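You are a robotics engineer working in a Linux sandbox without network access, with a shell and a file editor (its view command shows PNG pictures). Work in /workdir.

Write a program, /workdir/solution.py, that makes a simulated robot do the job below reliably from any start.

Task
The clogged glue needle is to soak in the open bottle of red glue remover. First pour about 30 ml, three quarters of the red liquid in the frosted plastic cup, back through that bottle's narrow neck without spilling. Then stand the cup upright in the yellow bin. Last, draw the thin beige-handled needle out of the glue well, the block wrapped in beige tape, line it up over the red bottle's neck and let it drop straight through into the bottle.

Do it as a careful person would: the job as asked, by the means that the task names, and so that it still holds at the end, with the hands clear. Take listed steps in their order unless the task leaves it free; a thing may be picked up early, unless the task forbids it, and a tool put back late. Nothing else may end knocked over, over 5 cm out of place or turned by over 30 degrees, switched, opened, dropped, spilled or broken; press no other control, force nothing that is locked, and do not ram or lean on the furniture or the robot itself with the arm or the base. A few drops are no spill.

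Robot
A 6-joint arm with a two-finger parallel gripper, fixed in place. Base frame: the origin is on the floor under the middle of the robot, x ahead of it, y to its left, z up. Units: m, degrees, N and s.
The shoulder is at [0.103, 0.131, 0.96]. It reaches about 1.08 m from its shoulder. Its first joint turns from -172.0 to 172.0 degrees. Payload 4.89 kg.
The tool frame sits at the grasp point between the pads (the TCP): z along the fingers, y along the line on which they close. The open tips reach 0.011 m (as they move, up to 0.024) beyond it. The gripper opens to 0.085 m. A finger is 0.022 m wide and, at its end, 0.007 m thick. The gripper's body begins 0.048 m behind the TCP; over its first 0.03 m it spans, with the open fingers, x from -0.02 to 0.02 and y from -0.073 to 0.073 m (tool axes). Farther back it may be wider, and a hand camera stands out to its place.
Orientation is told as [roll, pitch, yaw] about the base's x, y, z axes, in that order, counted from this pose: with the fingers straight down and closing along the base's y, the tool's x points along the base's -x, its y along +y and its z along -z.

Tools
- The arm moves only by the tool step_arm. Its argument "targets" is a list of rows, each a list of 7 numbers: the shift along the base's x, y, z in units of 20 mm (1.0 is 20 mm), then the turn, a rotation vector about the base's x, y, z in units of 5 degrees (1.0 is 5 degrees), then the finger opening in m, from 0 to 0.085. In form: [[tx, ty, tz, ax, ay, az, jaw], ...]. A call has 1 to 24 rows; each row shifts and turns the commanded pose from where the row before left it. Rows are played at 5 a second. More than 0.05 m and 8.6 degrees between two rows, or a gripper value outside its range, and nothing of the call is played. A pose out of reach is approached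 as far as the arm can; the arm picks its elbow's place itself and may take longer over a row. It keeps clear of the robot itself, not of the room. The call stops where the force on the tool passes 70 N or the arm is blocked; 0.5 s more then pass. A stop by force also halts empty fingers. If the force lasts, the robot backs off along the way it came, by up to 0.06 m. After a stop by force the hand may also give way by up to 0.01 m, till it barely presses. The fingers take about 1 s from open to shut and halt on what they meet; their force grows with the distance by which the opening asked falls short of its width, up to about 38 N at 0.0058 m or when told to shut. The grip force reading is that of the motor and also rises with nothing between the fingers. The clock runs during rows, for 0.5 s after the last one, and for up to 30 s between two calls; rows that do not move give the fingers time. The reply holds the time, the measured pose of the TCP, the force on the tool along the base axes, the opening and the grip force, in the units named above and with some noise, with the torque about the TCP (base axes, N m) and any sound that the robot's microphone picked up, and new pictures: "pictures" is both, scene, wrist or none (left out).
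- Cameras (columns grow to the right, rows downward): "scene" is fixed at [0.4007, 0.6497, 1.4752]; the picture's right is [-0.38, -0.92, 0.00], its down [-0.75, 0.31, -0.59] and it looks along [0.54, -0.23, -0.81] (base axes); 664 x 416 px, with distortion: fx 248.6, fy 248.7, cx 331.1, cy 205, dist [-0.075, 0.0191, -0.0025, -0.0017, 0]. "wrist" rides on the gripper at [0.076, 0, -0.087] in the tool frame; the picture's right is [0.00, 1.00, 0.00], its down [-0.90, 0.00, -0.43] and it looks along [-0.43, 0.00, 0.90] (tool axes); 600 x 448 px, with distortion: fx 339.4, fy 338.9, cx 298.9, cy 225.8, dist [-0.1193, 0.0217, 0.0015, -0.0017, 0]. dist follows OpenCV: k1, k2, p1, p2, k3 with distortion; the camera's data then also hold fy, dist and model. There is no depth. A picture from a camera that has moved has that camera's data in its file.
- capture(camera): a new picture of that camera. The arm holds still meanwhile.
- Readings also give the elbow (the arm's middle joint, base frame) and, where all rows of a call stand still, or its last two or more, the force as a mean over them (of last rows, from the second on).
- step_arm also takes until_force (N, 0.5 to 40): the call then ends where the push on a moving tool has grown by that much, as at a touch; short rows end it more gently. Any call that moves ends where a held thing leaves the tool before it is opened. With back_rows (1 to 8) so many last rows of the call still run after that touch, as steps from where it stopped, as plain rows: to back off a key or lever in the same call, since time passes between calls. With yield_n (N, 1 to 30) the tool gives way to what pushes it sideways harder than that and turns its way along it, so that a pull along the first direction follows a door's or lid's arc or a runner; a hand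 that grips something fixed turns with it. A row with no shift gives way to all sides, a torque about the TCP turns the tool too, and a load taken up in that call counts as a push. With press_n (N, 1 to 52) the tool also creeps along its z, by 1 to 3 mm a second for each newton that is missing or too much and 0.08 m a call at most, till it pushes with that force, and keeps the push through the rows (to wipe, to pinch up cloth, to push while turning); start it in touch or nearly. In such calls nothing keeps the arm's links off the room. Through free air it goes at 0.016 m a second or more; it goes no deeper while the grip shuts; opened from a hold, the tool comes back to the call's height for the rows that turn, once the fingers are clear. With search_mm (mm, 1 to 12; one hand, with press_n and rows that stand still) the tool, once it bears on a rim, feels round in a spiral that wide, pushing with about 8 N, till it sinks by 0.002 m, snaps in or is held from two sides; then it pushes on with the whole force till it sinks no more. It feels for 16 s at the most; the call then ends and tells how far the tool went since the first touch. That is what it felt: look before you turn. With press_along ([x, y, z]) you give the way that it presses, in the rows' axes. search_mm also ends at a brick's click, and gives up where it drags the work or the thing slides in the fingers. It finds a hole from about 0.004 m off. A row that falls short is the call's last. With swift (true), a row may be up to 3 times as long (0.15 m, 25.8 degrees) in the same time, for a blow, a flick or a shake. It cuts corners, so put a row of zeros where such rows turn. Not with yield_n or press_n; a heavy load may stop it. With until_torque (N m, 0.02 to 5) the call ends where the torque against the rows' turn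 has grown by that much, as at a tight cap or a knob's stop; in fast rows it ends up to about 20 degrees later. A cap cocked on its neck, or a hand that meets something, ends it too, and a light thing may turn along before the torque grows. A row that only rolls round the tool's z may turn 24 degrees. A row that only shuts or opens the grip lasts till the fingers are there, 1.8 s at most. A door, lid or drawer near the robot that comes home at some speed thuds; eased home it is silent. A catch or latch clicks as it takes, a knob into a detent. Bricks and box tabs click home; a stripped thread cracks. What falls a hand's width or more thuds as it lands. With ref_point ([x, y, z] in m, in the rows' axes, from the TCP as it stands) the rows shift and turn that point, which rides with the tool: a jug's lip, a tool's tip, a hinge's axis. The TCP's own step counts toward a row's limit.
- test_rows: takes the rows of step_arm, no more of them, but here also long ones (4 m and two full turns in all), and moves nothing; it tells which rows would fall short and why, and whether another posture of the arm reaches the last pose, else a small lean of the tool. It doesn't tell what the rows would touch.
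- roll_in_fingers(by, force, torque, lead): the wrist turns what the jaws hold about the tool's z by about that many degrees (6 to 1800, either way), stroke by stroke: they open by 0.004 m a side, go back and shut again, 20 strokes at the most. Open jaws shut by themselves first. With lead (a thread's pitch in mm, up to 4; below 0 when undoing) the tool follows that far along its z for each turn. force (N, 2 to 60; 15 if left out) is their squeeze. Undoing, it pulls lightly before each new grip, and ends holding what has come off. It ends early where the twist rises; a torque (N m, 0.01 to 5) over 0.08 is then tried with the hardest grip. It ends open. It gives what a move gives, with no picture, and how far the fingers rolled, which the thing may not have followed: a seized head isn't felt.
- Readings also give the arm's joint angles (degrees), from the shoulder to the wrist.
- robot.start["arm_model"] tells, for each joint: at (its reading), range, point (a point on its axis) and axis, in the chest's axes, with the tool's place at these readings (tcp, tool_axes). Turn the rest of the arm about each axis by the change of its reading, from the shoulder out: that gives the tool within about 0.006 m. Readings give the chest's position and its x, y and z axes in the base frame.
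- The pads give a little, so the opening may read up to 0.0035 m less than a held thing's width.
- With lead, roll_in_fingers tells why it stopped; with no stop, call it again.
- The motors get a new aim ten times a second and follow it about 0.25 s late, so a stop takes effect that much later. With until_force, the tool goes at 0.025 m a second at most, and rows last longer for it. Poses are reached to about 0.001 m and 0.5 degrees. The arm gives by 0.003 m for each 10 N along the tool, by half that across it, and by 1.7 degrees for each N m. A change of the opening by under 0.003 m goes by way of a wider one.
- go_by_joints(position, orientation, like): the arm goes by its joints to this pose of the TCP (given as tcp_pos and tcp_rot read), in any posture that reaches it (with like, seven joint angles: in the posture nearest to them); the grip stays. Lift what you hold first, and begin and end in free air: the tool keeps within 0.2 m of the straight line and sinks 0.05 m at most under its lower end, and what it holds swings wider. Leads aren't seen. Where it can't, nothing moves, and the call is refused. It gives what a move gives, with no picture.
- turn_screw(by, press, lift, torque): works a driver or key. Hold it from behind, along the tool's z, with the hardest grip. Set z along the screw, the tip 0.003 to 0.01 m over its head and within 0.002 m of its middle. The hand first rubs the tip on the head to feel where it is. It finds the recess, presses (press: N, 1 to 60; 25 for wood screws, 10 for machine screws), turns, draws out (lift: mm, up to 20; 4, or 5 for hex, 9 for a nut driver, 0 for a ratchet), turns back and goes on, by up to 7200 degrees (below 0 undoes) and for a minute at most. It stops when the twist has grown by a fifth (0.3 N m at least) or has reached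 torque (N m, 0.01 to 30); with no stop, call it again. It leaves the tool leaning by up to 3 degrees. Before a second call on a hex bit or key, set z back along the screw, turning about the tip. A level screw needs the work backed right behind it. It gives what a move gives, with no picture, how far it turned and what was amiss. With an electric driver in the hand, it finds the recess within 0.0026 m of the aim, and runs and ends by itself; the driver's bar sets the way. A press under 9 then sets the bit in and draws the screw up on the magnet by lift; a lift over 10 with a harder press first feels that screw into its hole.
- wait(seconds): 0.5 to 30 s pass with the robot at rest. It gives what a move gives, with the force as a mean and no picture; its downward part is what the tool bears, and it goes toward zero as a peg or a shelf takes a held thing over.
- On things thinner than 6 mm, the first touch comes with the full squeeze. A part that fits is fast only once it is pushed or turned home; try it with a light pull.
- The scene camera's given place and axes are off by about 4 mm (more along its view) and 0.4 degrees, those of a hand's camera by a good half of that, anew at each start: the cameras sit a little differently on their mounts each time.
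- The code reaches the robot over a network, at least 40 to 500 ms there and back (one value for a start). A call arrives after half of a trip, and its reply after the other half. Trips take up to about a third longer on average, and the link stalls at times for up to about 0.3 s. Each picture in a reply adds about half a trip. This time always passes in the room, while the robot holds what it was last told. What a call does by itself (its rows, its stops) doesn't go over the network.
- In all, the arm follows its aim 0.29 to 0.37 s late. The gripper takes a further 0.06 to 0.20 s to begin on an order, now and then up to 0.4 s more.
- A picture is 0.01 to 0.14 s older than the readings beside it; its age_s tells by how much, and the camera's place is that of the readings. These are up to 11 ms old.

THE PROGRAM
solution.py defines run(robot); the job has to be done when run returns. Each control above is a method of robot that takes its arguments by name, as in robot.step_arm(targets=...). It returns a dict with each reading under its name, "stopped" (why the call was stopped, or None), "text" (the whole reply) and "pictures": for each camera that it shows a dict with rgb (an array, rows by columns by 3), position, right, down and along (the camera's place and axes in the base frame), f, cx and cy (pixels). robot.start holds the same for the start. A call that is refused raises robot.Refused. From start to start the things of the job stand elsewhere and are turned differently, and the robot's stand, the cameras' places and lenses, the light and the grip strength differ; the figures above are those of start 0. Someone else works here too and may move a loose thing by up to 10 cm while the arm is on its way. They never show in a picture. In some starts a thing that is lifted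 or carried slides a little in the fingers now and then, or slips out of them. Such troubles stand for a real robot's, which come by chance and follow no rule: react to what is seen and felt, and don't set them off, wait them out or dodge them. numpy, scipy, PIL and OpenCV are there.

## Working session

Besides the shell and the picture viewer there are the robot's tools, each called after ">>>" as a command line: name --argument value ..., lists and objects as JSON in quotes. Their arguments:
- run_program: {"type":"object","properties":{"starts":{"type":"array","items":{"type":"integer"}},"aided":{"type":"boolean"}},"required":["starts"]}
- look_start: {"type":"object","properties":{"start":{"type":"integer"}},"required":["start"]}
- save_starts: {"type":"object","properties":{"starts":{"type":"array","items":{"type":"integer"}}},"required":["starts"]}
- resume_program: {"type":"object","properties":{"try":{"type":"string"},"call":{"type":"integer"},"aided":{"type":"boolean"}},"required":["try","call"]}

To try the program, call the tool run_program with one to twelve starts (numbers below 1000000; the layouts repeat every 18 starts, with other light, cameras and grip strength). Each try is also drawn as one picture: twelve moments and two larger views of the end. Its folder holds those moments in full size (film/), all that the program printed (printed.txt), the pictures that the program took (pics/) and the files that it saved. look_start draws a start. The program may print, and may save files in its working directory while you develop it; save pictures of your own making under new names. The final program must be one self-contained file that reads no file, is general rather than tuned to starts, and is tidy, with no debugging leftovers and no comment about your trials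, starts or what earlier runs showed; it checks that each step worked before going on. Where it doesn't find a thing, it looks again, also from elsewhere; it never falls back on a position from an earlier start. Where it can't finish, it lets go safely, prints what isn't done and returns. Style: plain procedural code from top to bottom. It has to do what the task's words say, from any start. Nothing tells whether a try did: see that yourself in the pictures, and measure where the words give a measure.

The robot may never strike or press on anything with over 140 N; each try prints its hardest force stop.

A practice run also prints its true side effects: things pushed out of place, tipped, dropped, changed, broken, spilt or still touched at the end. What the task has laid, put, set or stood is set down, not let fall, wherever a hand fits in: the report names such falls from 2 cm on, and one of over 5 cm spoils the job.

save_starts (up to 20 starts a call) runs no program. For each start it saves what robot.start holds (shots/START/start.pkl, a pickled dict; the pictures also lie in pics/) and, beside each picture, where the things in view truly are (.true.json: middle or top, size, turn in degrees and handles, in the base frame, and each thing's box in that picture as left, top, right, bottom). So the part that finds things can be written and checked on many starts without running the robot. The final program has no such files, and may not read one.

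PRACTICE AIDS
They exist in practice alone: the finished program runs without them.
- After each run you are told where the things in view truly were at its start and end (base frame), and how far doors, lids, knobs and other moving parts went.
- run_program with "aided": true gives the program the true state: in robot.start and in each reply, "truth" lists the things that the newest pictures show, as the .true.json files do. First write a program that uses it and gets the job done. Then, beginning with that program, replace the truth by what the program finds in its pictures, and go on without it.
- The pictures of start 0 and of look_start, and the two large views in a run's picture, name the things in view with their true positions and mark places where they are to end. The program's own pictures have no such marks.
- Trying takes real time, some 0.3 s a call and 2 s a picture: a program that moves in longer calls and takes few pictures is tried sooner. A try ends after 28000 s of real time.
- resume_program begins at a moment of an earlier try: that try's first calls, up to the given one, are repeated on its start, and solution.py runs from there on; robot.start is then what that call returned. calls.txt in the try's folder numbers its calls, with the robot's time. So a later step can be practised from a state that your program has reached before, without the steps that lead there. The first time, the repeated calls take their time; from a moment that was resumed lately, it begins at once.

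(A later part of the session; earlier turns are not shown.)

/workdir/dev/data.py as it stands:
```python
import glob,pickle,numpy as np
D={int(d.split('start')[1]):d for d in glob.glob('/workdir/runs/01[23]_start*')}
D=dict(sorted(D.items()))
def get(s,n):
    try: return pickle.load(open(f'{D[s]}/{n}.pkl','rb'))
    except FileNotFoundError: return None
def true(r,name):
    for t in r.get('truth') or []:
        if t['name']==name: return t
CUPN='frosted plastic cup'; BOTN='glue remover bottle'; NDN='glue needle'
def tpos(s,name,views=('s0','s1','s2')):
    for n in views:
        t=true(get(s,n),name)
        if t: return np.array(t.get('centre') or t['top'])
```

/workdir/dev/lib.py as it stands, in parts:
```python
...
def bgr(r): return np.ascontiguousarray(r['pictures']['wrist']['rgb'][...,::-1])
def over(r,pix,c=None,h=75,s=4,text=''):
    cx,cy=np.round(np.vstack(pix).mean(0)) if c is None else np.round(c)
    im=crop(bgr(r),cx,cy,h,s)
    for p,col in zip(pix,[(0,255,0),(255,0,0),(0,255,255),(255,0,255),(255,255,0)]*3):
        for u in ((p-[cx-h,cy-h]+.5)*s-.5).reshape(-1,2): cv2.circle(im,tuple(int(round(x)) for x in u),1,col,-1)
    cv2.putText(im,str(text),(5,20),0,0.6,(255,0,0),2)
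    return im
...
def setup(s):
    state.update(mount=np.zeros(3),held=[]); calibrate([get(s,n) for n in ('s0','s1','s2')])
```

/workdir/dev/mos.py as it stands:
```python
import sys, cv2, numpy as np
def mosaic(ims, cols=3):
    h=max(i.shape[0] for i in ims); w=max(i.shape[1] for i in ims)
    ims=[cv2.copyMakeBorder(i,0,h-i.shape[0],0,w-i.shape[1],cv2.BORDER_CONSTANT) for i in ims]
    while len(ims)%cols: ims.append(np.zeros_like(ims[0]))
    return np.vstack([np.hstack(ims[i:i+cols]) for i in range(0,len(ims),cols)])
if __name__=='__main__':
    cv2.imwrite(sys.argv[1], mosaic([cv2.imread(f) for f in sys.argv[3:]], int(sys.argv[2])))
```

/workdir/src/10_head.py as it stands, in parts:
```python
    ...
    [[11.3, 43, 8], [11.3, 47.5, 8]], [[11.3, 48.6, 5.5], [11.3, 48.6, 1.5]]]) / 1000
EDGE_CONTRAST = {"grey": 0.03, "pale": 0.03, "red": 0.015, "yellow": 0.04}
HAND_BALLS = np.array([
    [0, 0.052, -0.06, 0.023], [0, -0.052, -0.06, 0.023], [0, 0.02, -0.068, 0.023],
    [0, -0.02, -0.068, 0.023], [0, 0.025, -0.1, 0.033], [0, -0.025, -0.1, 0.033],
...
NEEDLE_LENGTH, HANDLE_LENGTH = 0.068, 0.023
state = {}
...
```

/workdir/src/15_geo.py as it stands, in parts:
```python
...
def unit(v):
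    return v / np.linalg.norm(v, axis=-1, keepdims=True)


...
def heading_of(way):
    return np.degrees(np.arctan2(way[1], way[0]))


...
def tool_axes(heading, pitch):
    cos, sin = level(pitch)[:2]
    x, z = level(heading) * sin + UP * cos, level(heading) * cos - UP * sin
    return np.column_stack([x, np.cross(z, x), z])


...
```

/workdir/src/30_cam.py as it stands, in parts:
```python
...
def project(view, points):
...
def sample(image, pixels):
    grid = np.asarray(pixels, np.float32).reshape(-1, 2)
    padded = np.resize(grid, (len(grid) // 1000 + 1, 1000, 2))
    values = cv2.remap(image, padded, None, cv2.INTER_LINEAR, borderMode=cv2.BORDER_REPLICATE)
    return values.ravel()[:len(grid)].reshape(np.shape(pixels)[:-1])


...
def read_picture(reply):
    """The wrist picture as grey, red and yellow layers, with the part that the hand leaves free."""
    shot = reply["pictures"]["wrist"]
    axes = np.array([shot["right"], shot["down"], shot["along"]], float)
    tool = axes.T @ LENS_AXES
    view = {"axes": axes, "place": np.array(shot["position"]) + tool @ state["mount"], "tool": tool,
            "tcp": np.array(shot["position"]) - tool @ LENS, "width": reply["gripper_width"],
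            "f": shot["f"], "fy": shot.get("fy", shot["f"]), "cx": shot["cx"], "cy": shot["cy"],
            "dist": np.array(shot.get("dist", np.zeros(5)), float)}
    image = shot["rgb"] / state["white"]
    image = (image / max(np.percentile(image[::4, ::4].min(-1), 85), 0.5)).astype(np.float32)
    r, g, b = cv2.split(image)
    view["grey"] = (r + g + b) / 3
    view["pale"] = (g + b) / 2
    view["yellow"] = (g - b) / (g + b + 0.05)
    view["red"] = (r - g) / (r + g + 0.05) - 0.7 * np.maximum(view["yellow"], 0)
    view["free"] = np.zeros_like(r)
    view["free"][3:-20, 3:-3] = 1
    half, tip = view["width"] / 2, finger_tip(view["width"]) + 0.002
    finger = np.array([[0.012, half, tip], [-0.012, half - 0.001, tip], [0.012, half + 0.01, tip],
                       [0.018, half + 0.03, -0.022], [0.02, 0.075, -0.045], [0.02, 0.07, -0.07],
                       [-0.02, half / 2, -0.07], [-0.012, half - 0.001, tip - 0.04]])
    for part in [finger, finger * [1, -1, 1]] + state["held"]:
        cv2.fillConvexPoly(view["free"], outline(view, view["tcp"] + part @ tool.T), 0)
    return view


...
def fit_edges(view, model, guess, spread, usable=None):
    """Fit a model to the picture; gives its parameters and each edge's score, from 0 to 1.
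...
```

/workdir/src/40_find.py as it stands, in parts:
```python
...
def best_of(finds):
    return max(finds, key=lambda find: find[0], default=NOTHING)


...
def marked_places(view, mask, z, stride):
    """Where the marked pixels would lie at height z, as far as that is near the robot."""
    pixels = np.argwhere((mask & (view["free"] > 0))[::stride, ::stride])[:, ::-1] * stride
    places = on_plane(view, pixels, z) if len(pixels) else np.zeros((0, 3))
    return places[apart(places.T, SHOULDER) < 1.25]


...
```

View /workdir/pics/m.png

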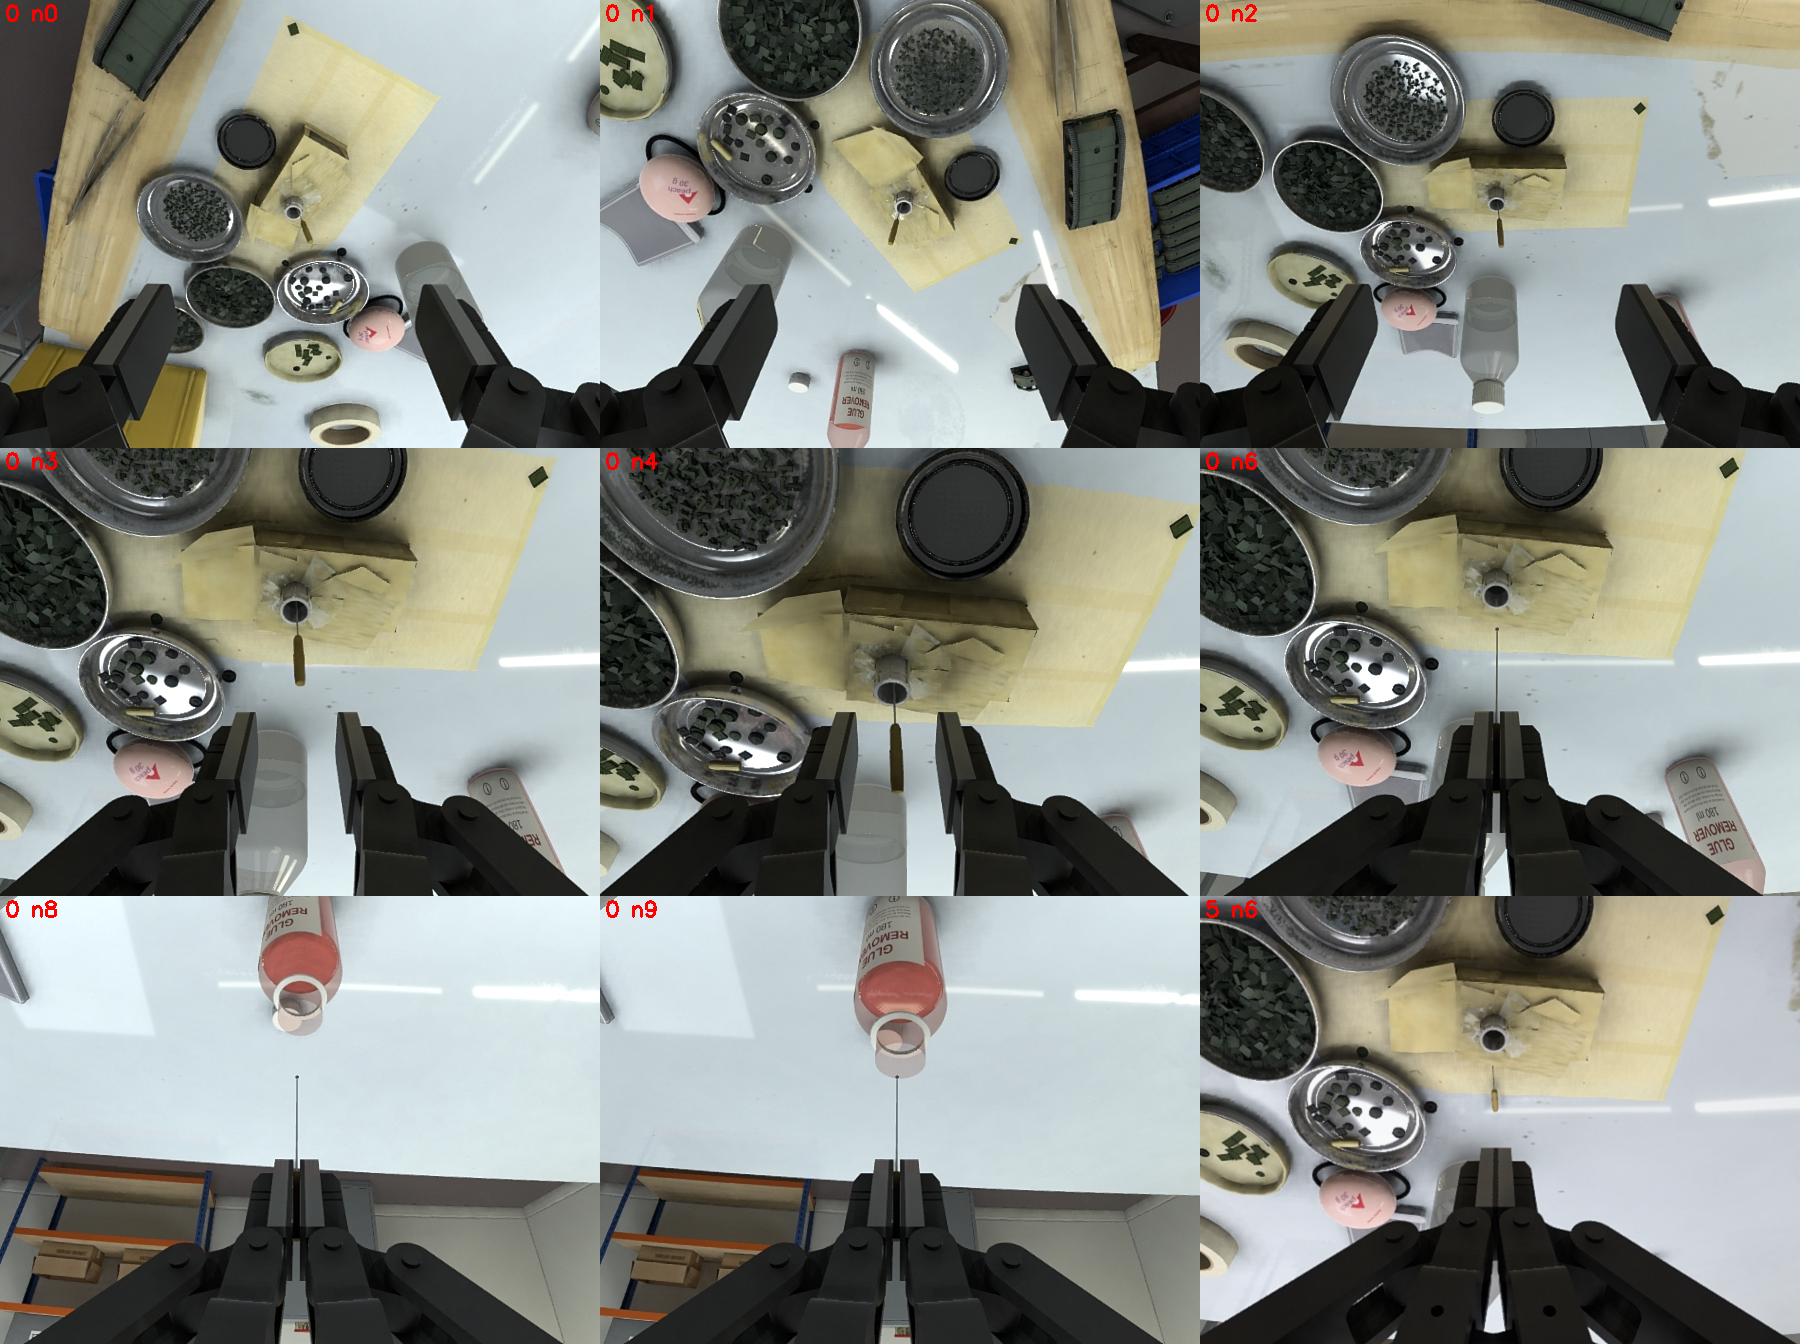

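```bash
cd /workdir && cat > dev/t_n.py <<'E'
from lib import *
ims=[]
for s in D:
    setup(s); line=f'{s}'
    for n in ('n4','n5','n6','n7','n8','n10'):
        r=get(s,n)
        if r is None: continue
        v=read_picture(r); t=true(r,NDN)
        if t: line+=f" | {n} {((np.array(t['centre'])-v['tcp'])@v['tool']*1000).round(0)} {t['tilt']}"
    print(line, r and r['gripper_width'])
    r=get(s,'n8')
    if r is not None:
        im=(255*(bgr(r)[140:400,270:330]/255)**0.55).astype(np.uint8); im=cv2.resize(im,None,fx=3,fy=3,interpolation=cv2.INTER_CUBIC); cv2.putText(im,f'{s}',(5,20),0,.7,(0,0,255),2); ims.append(im)
cv2.imwrite('/workdir/pics/m.png',mosaic(ims,9))
E
python3 dev/t_n.py
```

```text
0 | n4 [14. -0. 24.] 15 | n5 [14. -0. 24.] 14 | n6 [14.  0. 24.] 14 | n7 [14.  0. 25.] 1 | n8 [14. -0. 25.] 1 | n10 [14. -0. 25.] 1 0.004
1 | n4 [14.  1. 23.] 15 | n5 [14.  0. 24.] 15 | n6 [14.  0. 23.] 15 | n7 [14.  0. 24.] 1 | n8 [14.  1. 24.] 1 | n10 [15.  0. 24.] 1 0.004
2 | n4 [14. -0. 24.] 15 | n5 [14. -0. 24.] 15 | n6 [14. -0. 24.] 15 | n7 [14. -0. 24.] 1 | n8 [15.  0. 24.] 0 | n10 [15. -0. 24.] 0 0.0038
3 | n4 [15.  0. 24.] 15 | n5 [14. -0. 24.] 15 | n6 [15. -1. 24.] 15 | n7 [14. -0. 24.] 0 | n8 [14.  0. 24.] 0 | n10 [14.  0. 24.] 0 0.0041
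4 | n4 [13. -1. 24.] 15 | n5 [13. -1. 24.] 15 | n6 [13. -0. 25.] 15 | n7 [13. -1. 24.] 0 | n8 [13. -1. 24.] 1 | n10 [13. -1. 24.] 1 0.0039
5 | n4 [13. -0. 24.] 15 | n5 [13.  0. 24.] 15 | n6 [10. -2. 99.] 111 | n7 [10. -2. 99.] 111 None
6 | n4 [14. -2. 24.] 15 | n5 [14. -0. 24.] 14 | n6 [15. -1. 23.] 14 | n7 [15. -0. 24.] 1 | n8 [15. -0. 24.] 1 | n10 [15. -1. 23.] 1 0.0042
7 | n4 [14. -0. 23.] 15 | n5 [14.  0. 24.] 15 | n6 [15. -0. 24.] 15 | n7 [14. -1. 24.] 0 | n8 [15. -1. 24.] 0 | n10 [14. -0. 23.] 0 0.0043
8 | n4 [14. -0. 24.] 15 | n5 [14. -0. 24.] 15 | n6 [21.  0. 37.] 15 | n7 [21.  1. 36.] 0 | n8 [20.  1. 37.] 0 | n10 [21.  1. 36.] 0 0.004
9 | n4 [14. -1. 23.] 15 | n5 [14. -0. 23.] 15 | n6 [21. -1. 35.] 16 | n7 [21. -1. 36.] 1 | n8 [22. -0. 36.] 1 | n10 [21. -1. 35.] 1 0.0034
10 | n4 [14.  0. 24.] 15 | n5 [14.  0. 24.] 15 | n6 [15. -0. 25.] 15 | n7 [14.  0. 24.] 0 | n8 [14.  0. 24.] 0 | n10 [14.  0. 24.] 0 0.004
11 | n4 [13. -1. 23.] 15 | n5 [13. -1. 24.] 15 | n6 [14. -1. 24.] 15 | n7 [14. -0. 24.] 0 | n8 [13. -1. 24.] 1 | n10 [14. -0. 24.] 1 0.0038
12 | n4 [14.  1. 22.] 15 | n5 [13.  0. 23.] 15 | n6 [14. -0. 23.] 15 | n7 [13. -0. 22.] 0 | n8 [13.  0. 23.] 1 | n10 [13.  1. 23.] 1 0.004
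13 | n4 [14.  0. 24.] 15 | n5 [13. -0. 24.] 15 | n6 [14. -1. 24.] 15 | n7 [14. -0. 24.] 0 | n8 [16. -0. 23.] 0 | n10 [18. -1. 20.] 0 0.0037
14 | n4 [12.  0. 23.] 15 | n5 [12.  1. 23.] 15 | n6 [13.  0. 23.] 15 | n7 [13.  1. 24.] 1 | n8 [13.  0. 24.] 0 | n10 [12.  0. 23.] 0 0.0038
15 | n4 [13.  1. 24.] 15 | n5 [13.  1. 24.] 15 | n6 [13.  0. 24.] 15 | n7 [13.  0. 24.] 0 | n8 [13.  0. 24.] 1 | n10 [14.  0. 24.] 1 0.004
16 | n4 [12. -1. 25.] 15 | n5 [12. -1. 25.] 14 | n6 [12.  0. 25.] 14 | n7 [12.  1. 25.] 1 | n8 [12.  0. 26.] 1 | n10 [12.  0. 25.] 1 0.0041
17 | n4 [14.  0. 23.] 15 | n5 [15.  0. 23.] 15 | n6 [15. -0. 23.] 15 | n7 [14. -0. 23.] 0 | n8 [14.  1. 23.] 0 | n10 [15.  0. 23.] 0 0.0039
```

View /workdir/pics/m.png

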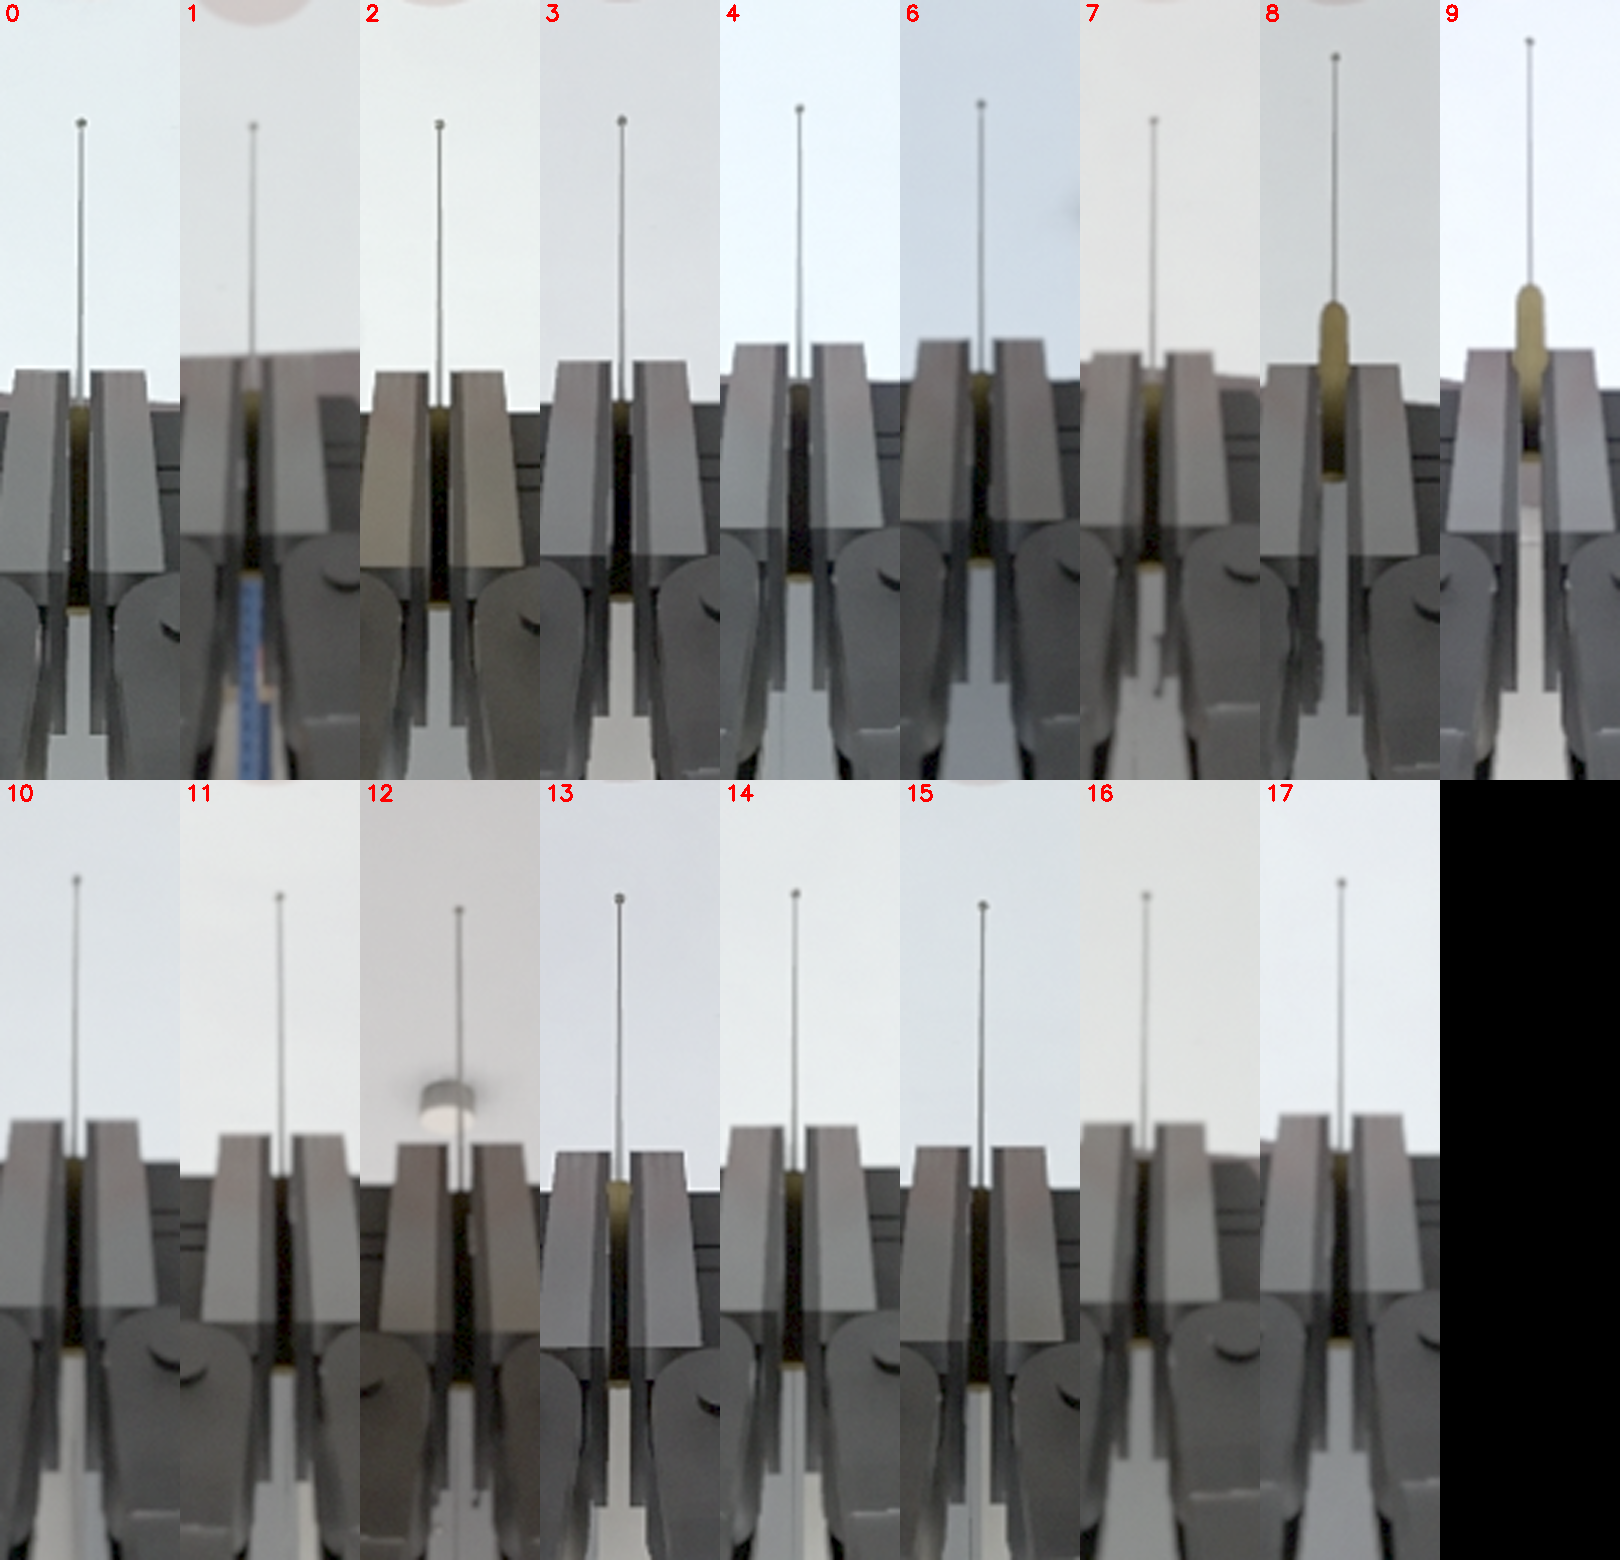

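```bash
cd /workdir && cat > src/42_needle.py <<'E'


def needle_scores(views, middles, ways):
    """How much each line (the handle's middle, the way to the tip) looks like a beige handle, and like a shaft."""
    half = HANDLE_LENGTH / 2
    stations = np.r_[-half - 0.002, np.linspace(0.001 - half, half - 0.001, 8), half + 0.002,
                     np.linspace(half + 0.002, NEEDLE_LENGTH - half, 20)]
    points = middles[:, None] + stations[:, None] * ways[:, None]
    handle, shaft = [], []
    for view in views:
        aside = unit(np.cross(ways, middles - view["place"]))[:, None]
        left, middle, right = (sample(view["yellow"], project(view, points[:, :10] + aside * shift))
                               for shift in (-0.0035, 0, 0.0035))
        ridge = np.tanh((middle - np.maximum(left, right))[:, 1:-1] / 0.2).mean(1)
        ends = np.tanh((middle[:, [1, -2]] - middle[:, [0, -1]]) / 0.2).mean(1)
        left, middle, right = (sample(view["grey"], project(view, points[:, 10:] + aside * shift))
                               for shift in (-0.0015, 0, 0.0015))
        line = np.tanh((np.minimum(left, right) - middle) / 0.03) * (np.abs(left - right) < 0.1)
        seen = sample(view["free"], project(view, middles))
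        handle.append(seen * (0.7 * ridge + 0.3 * ends))
        shaft.append(seen * np.maximum(line, -0.3).mean(1))
    return np.mean(handle, 0), np.mean(shaft, 0)


def fit_needle(views, place):
    random = np.random.default_rng(0)
    lines = np.hstack([place + 0.003 * random.normal(size=(3000, 3)), unit(random.normal(size=(3000, 3)))])
    for turn in range(24):
        lines[:, 3:] = unit(lines[:, 3:])
        handle, shaft = needle_scores(views, lines[:, :3], lines[:, 3:])
        above_bench = lines[:, 2] + lines[:, 5] * (NEEDLE_LENGTH - HANDLE_LENGTH / 2) > BENCH - 0.005
        scores = (handle + 0.5 * shaft) * above_bench
        elite = lines[np.argsort(-scores)[:20]]
        bred = np.tile(elite, (30, 1)) + random.normal(size=(600, 6)) * np.repeat([0.0015, 0.15], 3) * 0.88 ** turn
        bred[::3, 3:] *= -1
        lines = np.vstack([elite, bred])
    return scores.max(), elite[0].reshape(2, 3)


def spot_needles(views):
    """Everything in these pictures that is like the needle, as (score, [the handle's middle, way to the tip])."""
    disc = cv2.getStructuringElement(cv2.MORPH_ELLIPSE, (15, 15))
    slim = [cv2.morphologyEx(cv2.blur(view["yellow"], (3, 3)), cv2.MORPH_TOPHAT, disc) for view in views]
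    places = np.vstack([marked_places(view, layer > 0.12, z, 2) for view, layer in zip(views, slim)
                        for z in BENCH + np.arange(0.002, 0.08, 0.002)])
    support = np.mean([np.minimum(sample(layer * view["free"], project(view, places)), 0.3)
                       for view, layer in zip(views, slim)], 0)
    finds = []
    while len(finds) < 8 and support.max(initial=0) > 0.1:
        place = places[support.argmax()]
        finds.append(fit_needle(views, place))
        support[np.linalg.norm(places - place, axis=1) < 0.015] = 0
    return finds
E
cat > dev/t_n2.py <<'E'
from lib import *
from multiprocessing import Pool
cv2.setNumThreads(1)
def one(s):
    setup(s); V=[read_picture(get(s,n)) for n in ('n0','n1','n2')]; t=time.time()
    F=sorted(spot_needles(V),key=lambda f:-f[0]); c=np.array(true(get(s,'n0'),NDN)['centre']); t=time.time()-t
    q,(m,w)=F[0]
    return f"{s} {q:.2f} {np.round(needle_scores(V,m[None],w[None]),2).ravel()} {((m+w*0.0225-c)*1000).round(1)} az {heading_of(w)%360:.0f} tilt {np.degrees(np.arccos(-w[2])):.1f} t {t:.1f} | "+' '.join(f'{f[0]:.2f}@{np.linalg.norm(f[1][0]-m)*1000:.0f}' for f in F[1:5])
with Pool(2) as P: print('\n'.join(P.map(one,D)))
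E
python3 dev/t_n2.py
```

```text
0 0.85 [0.75 0.2 ] [ 1.2  0.8 -2.4] az 242 tilt 9.3 t 2.1 | 0.47@237 0.43@131 0.39@147 0.39@147
1 0.70 [0.62 0.16] [ 0.2 -1.4 -0.3] az 245 tilt 16.6 t 1.4 | 0.43@132 0.39@221 0.30@152 0.30@152
2 0.87 [0.8  0.13] [ 0.1  1.3 -1.5] az 234 tilt 11.7 t 2.1 | 0.87@0 0.52@148 0.49@133 0.47@143
3 0.85 [0.75 0.19] [ 1.3  2.  -3.3] az 242 tilt 9.7 t 2.1 | 0.84@0 0.50@239 0.42@134 0.41@145
4 0.83 [0.73 0.19] [-0.4  2.  -2.1] az 238 tilt 9.9 t 2.2 | 0.82@0 0.40@134 0.39@144 0.38@216
5 0.82 [0.74 0.16] [ 0.8  0.9 -2. ] az 241 tilt 9.6 t 1.9 | 0.82@0 0.50@153 0.43@134 0.40@144
6 0.72 [0.66 0.12] [ 0.6  1.3 -1.6] az 243 tilt 13.0 t 1.6 | 0.44@154 0.41@133 0.32@155 0.30@231
7 0.73 [0.67 0.12] [ 0.6 -0.6 -1.5] az 241 tilt 14.3 t 1.8 | 0.73@1 0.46@130 0.35@229 0.27@159
8 0.84 [0.76 0.16] [ 1.   0.3 -1.9] az 232 tilt 12.5 t 2.1 | 0.45@236 0.44@133 0.39@219 0.38@29
9 0.79 [0.69 0.19] [ 0.4  1.3 -1.5] az 241 tilt 10.3 t 1.8 | 0.78@0 0.42@133 0.41@152 0.37@156
10 0.75 [0.66 0.17] [ 0.4  1.  -2.1] az 231 tilt 12.4 t 2.1 | 0.75@0 0.46@131 0.40@225 0.33@154
11 0.78 [0.7  0.16] [ 0.2  0.4 -2.4] az 238 tilt 12.9 t 2.2 | 0.77@0 0.46@140 0.37@231 0.36@234
12 0.81 [0.75 0.14] [ 1.   1.3 -1.5] az 240 tilt 10.7 t 2.1 | 0.81@0 0.50@131 0.40@254 0.40@234
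13 0.87 [0.76 0.22] [ 1.   0.4 -2.6] az 258 tilt 11.7 t 2.1 | 0.87@0 0.53@239 0.48@156 0.48@225
14 0.81 [0.72 0.19] [-0.1 -0.1 -1.9] az 232 tilt 11.8 t 2.1 | 0.81@0 0.48@130 0.47@16 0.37@228
15 0.85 [0.75 0.2 ] [ 0.3  0.3 -1.1] az 246 tilt 10.0 t 2.2 | 0.85@0 0.45@224 0.43@134 0.42@218
16 0.70 [0.63 0.13] [ 0.9 -0.9 -2. ] az 247 tilt 13.0 t 2.1 | 0.69@0 0.41@134 0.30@228 0.22@152
17 0.72 [0.65 0.14] [ 1.2  0.5 -2.3] az 237 tilt 13.0 t 1.8 | 0.71@0 0.42@142 0.37@226 0.36@150
```

```bash
cd /workdir && python3 - <<'E'
p='src/42_needle.py'; s=open(p).read()
a=s.index('        left, middle, right = (sample(view["yellow"]'); b=s.index('        left, middle, right = (sample(view["grey"]')
s=s[:a]+'''        yellow = np.array([sample(view["yellow"], project(view, points[:, :10] + aside * shift))
                           for shift in (-0.003, -0.001, 0.001, 0.003)])
        ridge = np.tanh((yellow[[1, 2]] - yellow[[0, 3]]).min(0)[:, 1:-1] / 0.2).mean(1)
        ends = np.tanh((yellow[1:3, :, [1, -2]] - yellow[1:3, :, [0, -1]]) / 0.2).mean((0, 2))
'''+s[b:]
open(p,'w').write(s)
E
python3 dev/t_n2.py
cat > dev/t_n3.py <<'E'
from lib import *
ims=[]
for s in (0,3,13):
    setup(s); V=[read_picture(get(s,n)) for n in ('n0','n1','n2')]
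    q,(m,w)=best_of(spot_needles(V))
    for n,v in zip(('n0','n1','n2'),V):
        ims.append(over(get(s,n),[project(v,m+np.array([-.0115,0,.0115,.02,.03])[:,None]*w)],h=40,s=6))
cv2.imwrite('/workdir/pics/m.png',mosaic(ims,3))
E
python3 dev/t_n3.py
```

```text
0 0.81 [0.72 0.19] [ 0.3 -0.1 -2. ] az 234 tilt 13.3 t 2.7 | 0.38@149 0.35@140 0.33@230 0.31@142
1 0.49 [0.41 0.16] [ 0.2 -1.5 -0.1] az 245 tilt 16.9 t 1.7 | 0.40@130 0.36@143 0.34@219 0.25@154
2 0.78 [0.7  0.15] [ 0.7  0.4 -0.7] az 241 tilt 14.7 t 2.5 | 0.77@0 0.46@148 0.41@132 0.39@150
3 0.78 [0.68 0.21] [ 0.6  1.1 -2.5] az 236 tilt 13.9 t 2.7 | 0.78@0 0.34@153 0.34@146 0.34@220
4 0.71 [0.62 0.16] [-0.1  0.7 -1.8] az 247 tilt 14.0 t 2.6 | 0.70@0 0.35@135 0.35@143 0.33@147
5 0.71 [0.63 0.16] [ 0.7 -0.9 -1.5] az 246 tilt 14.8 t 2.2 | 0.70@0 0.45@152 0.38@133 0.31@222
6 0.55 [0.49 0.14] [ 0.9  1.2 -0.9] az 245 tilt 13.5 t 1.8 | 0.39@152 0.37@133 0.26@155 0.24@138
7 0.53 [0.47 0.13] [ 0.6 -0.4 -0.9] az 239 tilt 13.6 t 2.0 | 0.53@0 0.41@133 0.27@227 0.24@159
8 0.71 [0.65 0.11] [ 1.6 -0.8 -1.1] az 243 tilt 15.8 t 2.4 | 0.39@130 0.35@237 0.34@22 0.32@149
9 0.65 [0.57 0.15] [-0.1  0.7 -1.3] az 238 tilt 13.8 t 2.1 | 0.65@1 0.41@152 0.39@146 0.36@133
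10 0.57 [0.5  0.14] [ 0.5  0.5 -1. ] az 238 tilt 13.9 t 2.4 | 0.57@0 0.40@133 0.36@163 0.34@152
11 0.60 [0.53 0.14] [ 0.3  0.4 -2.3] az 239 tilt 12.9 t 2.4 | 0.60@0 0.40@134 0.38@153 0.31@220
12 0.64 [0.57 0.14] [ 0.5  1.  -1.3] az 236 tilt 13.3 t 2.5 | 0.64@0 0.42@139 0.38@155 0.33@236
13 0.82 [0.73 0.18] [ 0.  -0.4 -1.8] az 246 tilt 15.4 t 2.4 | 0.82@0 0.43@150 0.38@147 0.36@229
14 0.68 [0.59 0.17] [ 0.5 -1.4 -1. ] az 244 tilt 15.9 t 2.6 | 0.68@0 0.43@130 0.35@219 0.34@148
15 0.76 [0.67 0.17] [-0.3 -0.7 -0.7] az 242 tilt 14.4 t 2.4 | 0.75@0 0.42@132 0.37@152 0.35@230
16 0.49 [0.41 0.16] [ 0.7 -0.7 -1.4] az 246 tilt 13.0 t 2.4 | 0.49@0 0.36@219 0.35@133 0.28@152
17 0.53 [0.45 0.15] [ 1.8  0.1 -1.5] az 245 tilt 13.8 t 2.1 | 0.53@0 0.37@135 0.37@153 0.30@224
```

View /workdir/pics/m.png

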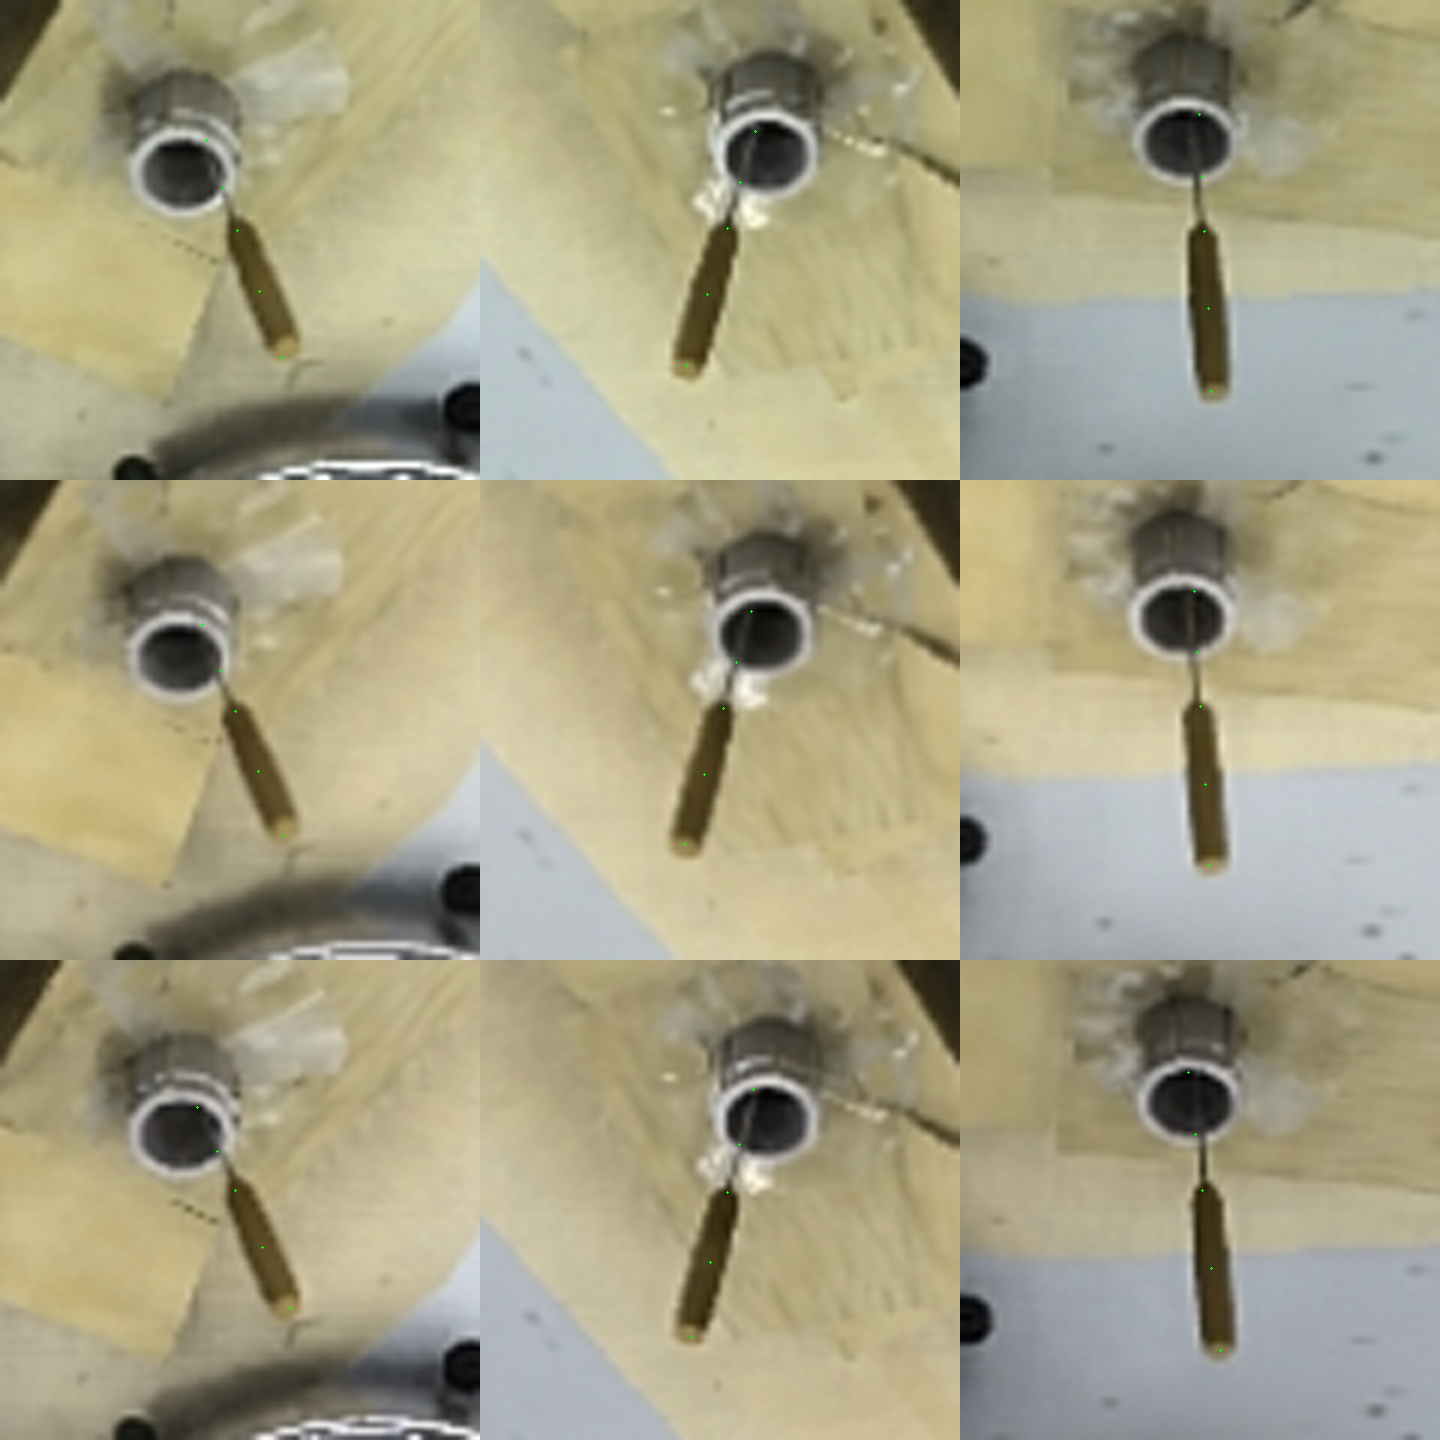

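```bash
cd /workdir && python3 - <<'E'
p='src/42_needle.py'; s=open(p).read()
s=s.replace("(-0.003, -0.001, 0.001, 0.003)","(-0.0035, -0.001, 0.001, 0.0035)")
s=s.replace("/ 0.2).mean((0, 2))","/ 0.15).mean(0).min(1)").replace("0.7 * ridge + 0.3 * ends","0.6 * ridge + 0.4 * ends")
s=s.replace("np.linspace(0.001 - half, half - 0.001, 8)","np.linspace(0.002 - half, half - 0.003, 8)").replace("np.r_[-half - 0.002,","np.r_[-half - 0.003,")
s+='''

def fit_held_needle(view):
    """Update how the needle sits in the fingers, from its tip and its handle's ends; False if it isn't seen."""
    thin = cv2.morphologyEx(cv2.blur(view["grey"], (1, 3)), cv2.MORPH_BLACKHAT, np.ones((1, 9)))
    view = dict(view, thin=cv2.dilate(thin, np.ones((1, 11))))
    across = np.linspace(-0.0005, 0.0005, 4)[:, None] * view["tool"][:, 1]

    def model(p):
        end, way = view["tcp"] + view["tool"] @ [p[0], 0, p[1]], view["tool"] @ needle_way(p)
        front, tip = end + way * HANDLE_LENGTH, end + way * NEEDLE_LENGTH
        return [(tip + across, "thin", -1, front), (tip + across, "grey", 1, front),
                (front + across, "yellow", -1, end),
                (end + across, "yellow", -1, front), (end + across, "grey", 1, front)]

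    found, scores = fit_edges(view, model, state["needle"], [0.004, 0.007, 1.0], np.ones_like(thin))
    if scores[[0, 3]].min() > 0.25:
        state["needle"] = found
    return scores


def needle_way(seat):
    """The way to the tip in the tool's axes; seat is the handle's end (x, z) and the pitch that hangs it plumb."""
    return -tool_axes(0, seat[2])[2]
'''
open(p,'w').write(s)
p='src/10_head.py'; s=open(p).read()
s=s.replace('0.068, 0.023','0.068, 0.025').replace('"yellow": 0.04}','"yellow": 0.04, "thin": 0.02}')
open(p,'w').write(s)
E
python3 dev/t_n2.py
cat > dev/t_n4.py <<'E'
from lib import *
for s in D:
    setup(s); w=needle_way([0,0,120]); e=-w*0.007; state['needle']=np.array([e[0],e[2],120.]); line=f'{s}'
    for n in ('n6','n7','n8','n9','n10'):
        r=get(s,n)
        if r is None: continue
        v=read_picture(r); t=true(r,NDN); q=fit_held_needle(v); p=state['needle']
        c=np.array([p[0],0,p[1]])+needle_way(p)*0.034-(np.array(t['centre'])-v['tcp'])@v['tool']
        c=tool_axes(0,120)@c*1000
        line+=f" | {n} {c[0]:.1f} {c[2]:.1f} {p[2]:.0f} "+''.join(str(int(x*10)) for x in q)
    print(line)
E
python3 dev/t_n4.py
```

```text
0 0.82 [0.73 0.19] [ 0.9  0.5 -1.9] az 236 tilt 11.7 t 2.2 | 0.41@136 0.37@153 0.36@230 0.36@231
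1 0.51 [0.46 0.1 ] [ 0.1  0.2 -0.7] az 235 tilt 13.1 t 1.4 | 0.42@146 0.40@228 0.39@137 0.35@150
2 0.82 [0.75 0.14] [ 1.2  0.6 -1.5] az 244 tilt 13.7 t 2.2 | 0.81@0 0.42@140 0.40@134 0.39@152
3 0.81 [0.73 0.16] [ 1.4  0.4 -2.6] az 247 tilt 14.0 t 2.1 | 0.81@0 0.41@154 0.37@232 0.37@137
4 0.75 [0.69 0.11] [-0.2  0.5 -2.4] az 247 tilt 14.0 t 2.2 | 0.75@0 0.41@229 0.40@134 0.38@156
5 0.74 [0.69 0.11] [ 0.4  0.  -2.2] az 238 tilt 12.6 t 1.9 | 0.74@0 0.50@152 0.39@136 0.37@230
6 0.58 [0.54 0.1 ] [ 0.5  1.  -1.5] az 243 tilt 13.6 t 1.7 | 0.43@150 0.38@138 0.35@230 0.34@140
7 0.57 [0.52 0.11] [ 0.5 -0.5 -1.4] az 238 tilt 13.8 t 2.0 | 0.57@0 0.40@229 0.40@138 0.34@151
8 0.76 [0.69 0.15] [ 1.2  0.2 -1.8] az 234 tilt 13.7 t 2.3 | 0.46@229 0.45@229 0.41@136 0.35@227
9 0.70 [0.63 0.14] [-0.2  0.6 -2.2] az 238 tilt 13.7 t 2.0 | 0.70@0 0.44@150 0.37@230 0.36@135
10 0.61 [0.56 0.1 ] [ 0.4  0.  -2.2] az 239 tilt 14.4 t 2.3 | 0.61@0 0.42@230 0.39@138 0.38@152
11 0.64 [0.58 0.13] [ 1.6  0.4 -3.3] az 252 tilt 11.6 t 2.3 | 0.64@0 0.44@230 0.41@139 0.38@152
12 0.67 [0.6  0.14] [ 0.5  1.2 -1.8] az 234 tilt 12.9 t 2.3 | 0.66@0 0.46@229 0.44@137 0.36@235
13 0.87 [0.8  0.14] [-0.1 -0.5 -2.9] az 246 tilt 15.0 t 2.4 | 0.87@0 0.40@141 0.38@153 0.35@163
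14 0.72 [0.65 0.13] [ 0.5 -0.2 -1.6] az 237 tilt 12.6 t 2.5 | 0.72@0 0.43@228 0.43@228 0.39@136
15 0.80 [0.74 0.12] [-0.5 -0.8 -2. ] az 242 tilt 14.0 t 2.4 | 0.80@0 0.43@135 0.38@151 0.37@151
16 0.54 [0.48 0.11] [ 0.7 -1.1 -3. ] az 246 tilt 13.6 t 2.5 | 0.54@0 0.35@139 0.32@230 0.29@152
17 0.57 [0.51 0.12] [ 1.   0.6 -3.3] az 234 tilt 13.1 t 2.1 | 0.57@0 0.40@148 0.36@136 0.34@231
0 | n6 -1.9 -1.6 121 88368 | n7 -1.6 -0.9 123 66357 | n8 -3.6 -1.9 124 88567 | n9 -3.7 -2.3 125 88667 | n10 -4.5 -2.5 125 87567
1 | n6 -0.1 -2.2 120 86067 | n7 0.1 -1.4 120 44067 | n8 -0.7 -2.4 120 87175 | n9 -0.8 -1.9 120 86065 | n10 -2.0 -2.2 121 76075
2 | n6 -0.7 -0.5 120 98068 | n7 0.0 -0.6 120 65067 | n8 -0.8 -0.9 121 98067 | n9 -2.5 -1.4 122 87067 | n10 -3.6 -1.3 123 87268
3 | n6 -1.2 -0.7 121 88068 | n7 -0.5 -0.7 121 76067 | n8 -1.5 -1.6 122 88068 | n9 -2.2 -1.4 122 88168 | n10 -4.1 -2.2 124 87268
4 | n6 1.2 -0.1 120 87058 | n7 1.3 -0.8 120 54057 | n8 0.7 -0.5 120 87057 | n9 1.2 -0.3 120 87067 | n10 0.7 -0.4 120 87057
5 | n6 41.3 64.0 120 86008 | n7 41.3 63.8 120 86008
6 | n6 -3.2 -2.0 121 87258 | n7 -2.9 -2.0 122 65057 | n8 -4.5 -2.8 123 87266 | n9 -5.9 -3.4 124 87456 | n10 -6.8 -3.7 125 76556
7 | n6 -1.0 -0.9 120 87067 | n7 -7.2 -3.4 120 30657 | n8 -1.7 -1.2 121 87256 | n9 -2.6 -1.6 122 77166 | n10 -3.4 -3.0 123 76166
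8 | n6 0.5 15.0 120 62203 | n7 0.3 -0.1 120 54169 | n8 -0.3 -0.8 121 88367 | n9 -2.0 -1.9 122 67366 | n10 -8.8 -4.2 121 75666
9 | n6 -0.9 -1.3 121 70258 | n7 -1.1 -1.4 122 50249 | n8 -1.9 -1.5 123 88256 | n9 -2.8 -2.6 124 67356 | n10 -10.8 -6.8 123 76558
10 | n6 -1.1 -0.6 120 87067 | n7 -0.7 -1.2 120 55067 | n8 -0.8 -1.1 121 87057 | n9 -0.8 -1.9 121 87067 | n10 -1.3 -1.5 121 73057
11 | n6 0.1 -0.7 120 87068 | n7 0.5 -0.6 120 65067 | n8 1.1 -0.9 120 87066 | n9 1.1 -0.2 120 87066 | n10 0.8 -0.3 120 76066
12 | n6 -0.5 -0.8 120 87068 | n7 -10.4 -4.0 119 30667 | n8 -0.3 -1.2 120 88067 | n9 -0.5 -0.6 120 87066 | n10 -0.3 -1.3 120 77167
13 | n6 -0.3 -0.8 121 87258 | n7 -1.4 -1.1 122 76157 | n8 -2.6 -1.5 123 88458 | n9 -3.3 -1.7 124 87568 | n10 -7.3 -3.6 123 80668
14 | n6 0.4 -0.7 120 87068 | n7 0.7 -0.5 120 55067 | n8 1.0 -0.9 120 88067 | n9 1.3 -1.3 120 87067 | n10 1.8 -1.3 120 87067
15 | n6 0.0 -1.3 120 87068 | n7 0.4 -1.3 120 65067 | n8 -0.1 -0.6 120 88157 | n9 -1.0 -1.7 121 87057 | n10 -2.4 -1.5 122 76157
16 | n6 0.1 -2.0 120 87067 | n7 0.2 -2.1 120 54067 | n8 -0.3 -1.4 120 87156 | n9 -0.4 -1.5 120 86066 | n10 -0.4 -1.7 120 76066
17 | n6 -0.1 -0.7 120 87067 | n7 -0.2 -1.5 120 65067 | n8 0.0 -1.5 120 88066 | n9 0.0 -1.1 120 87056 | n10 -0.9 -0.5 120 76066
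```

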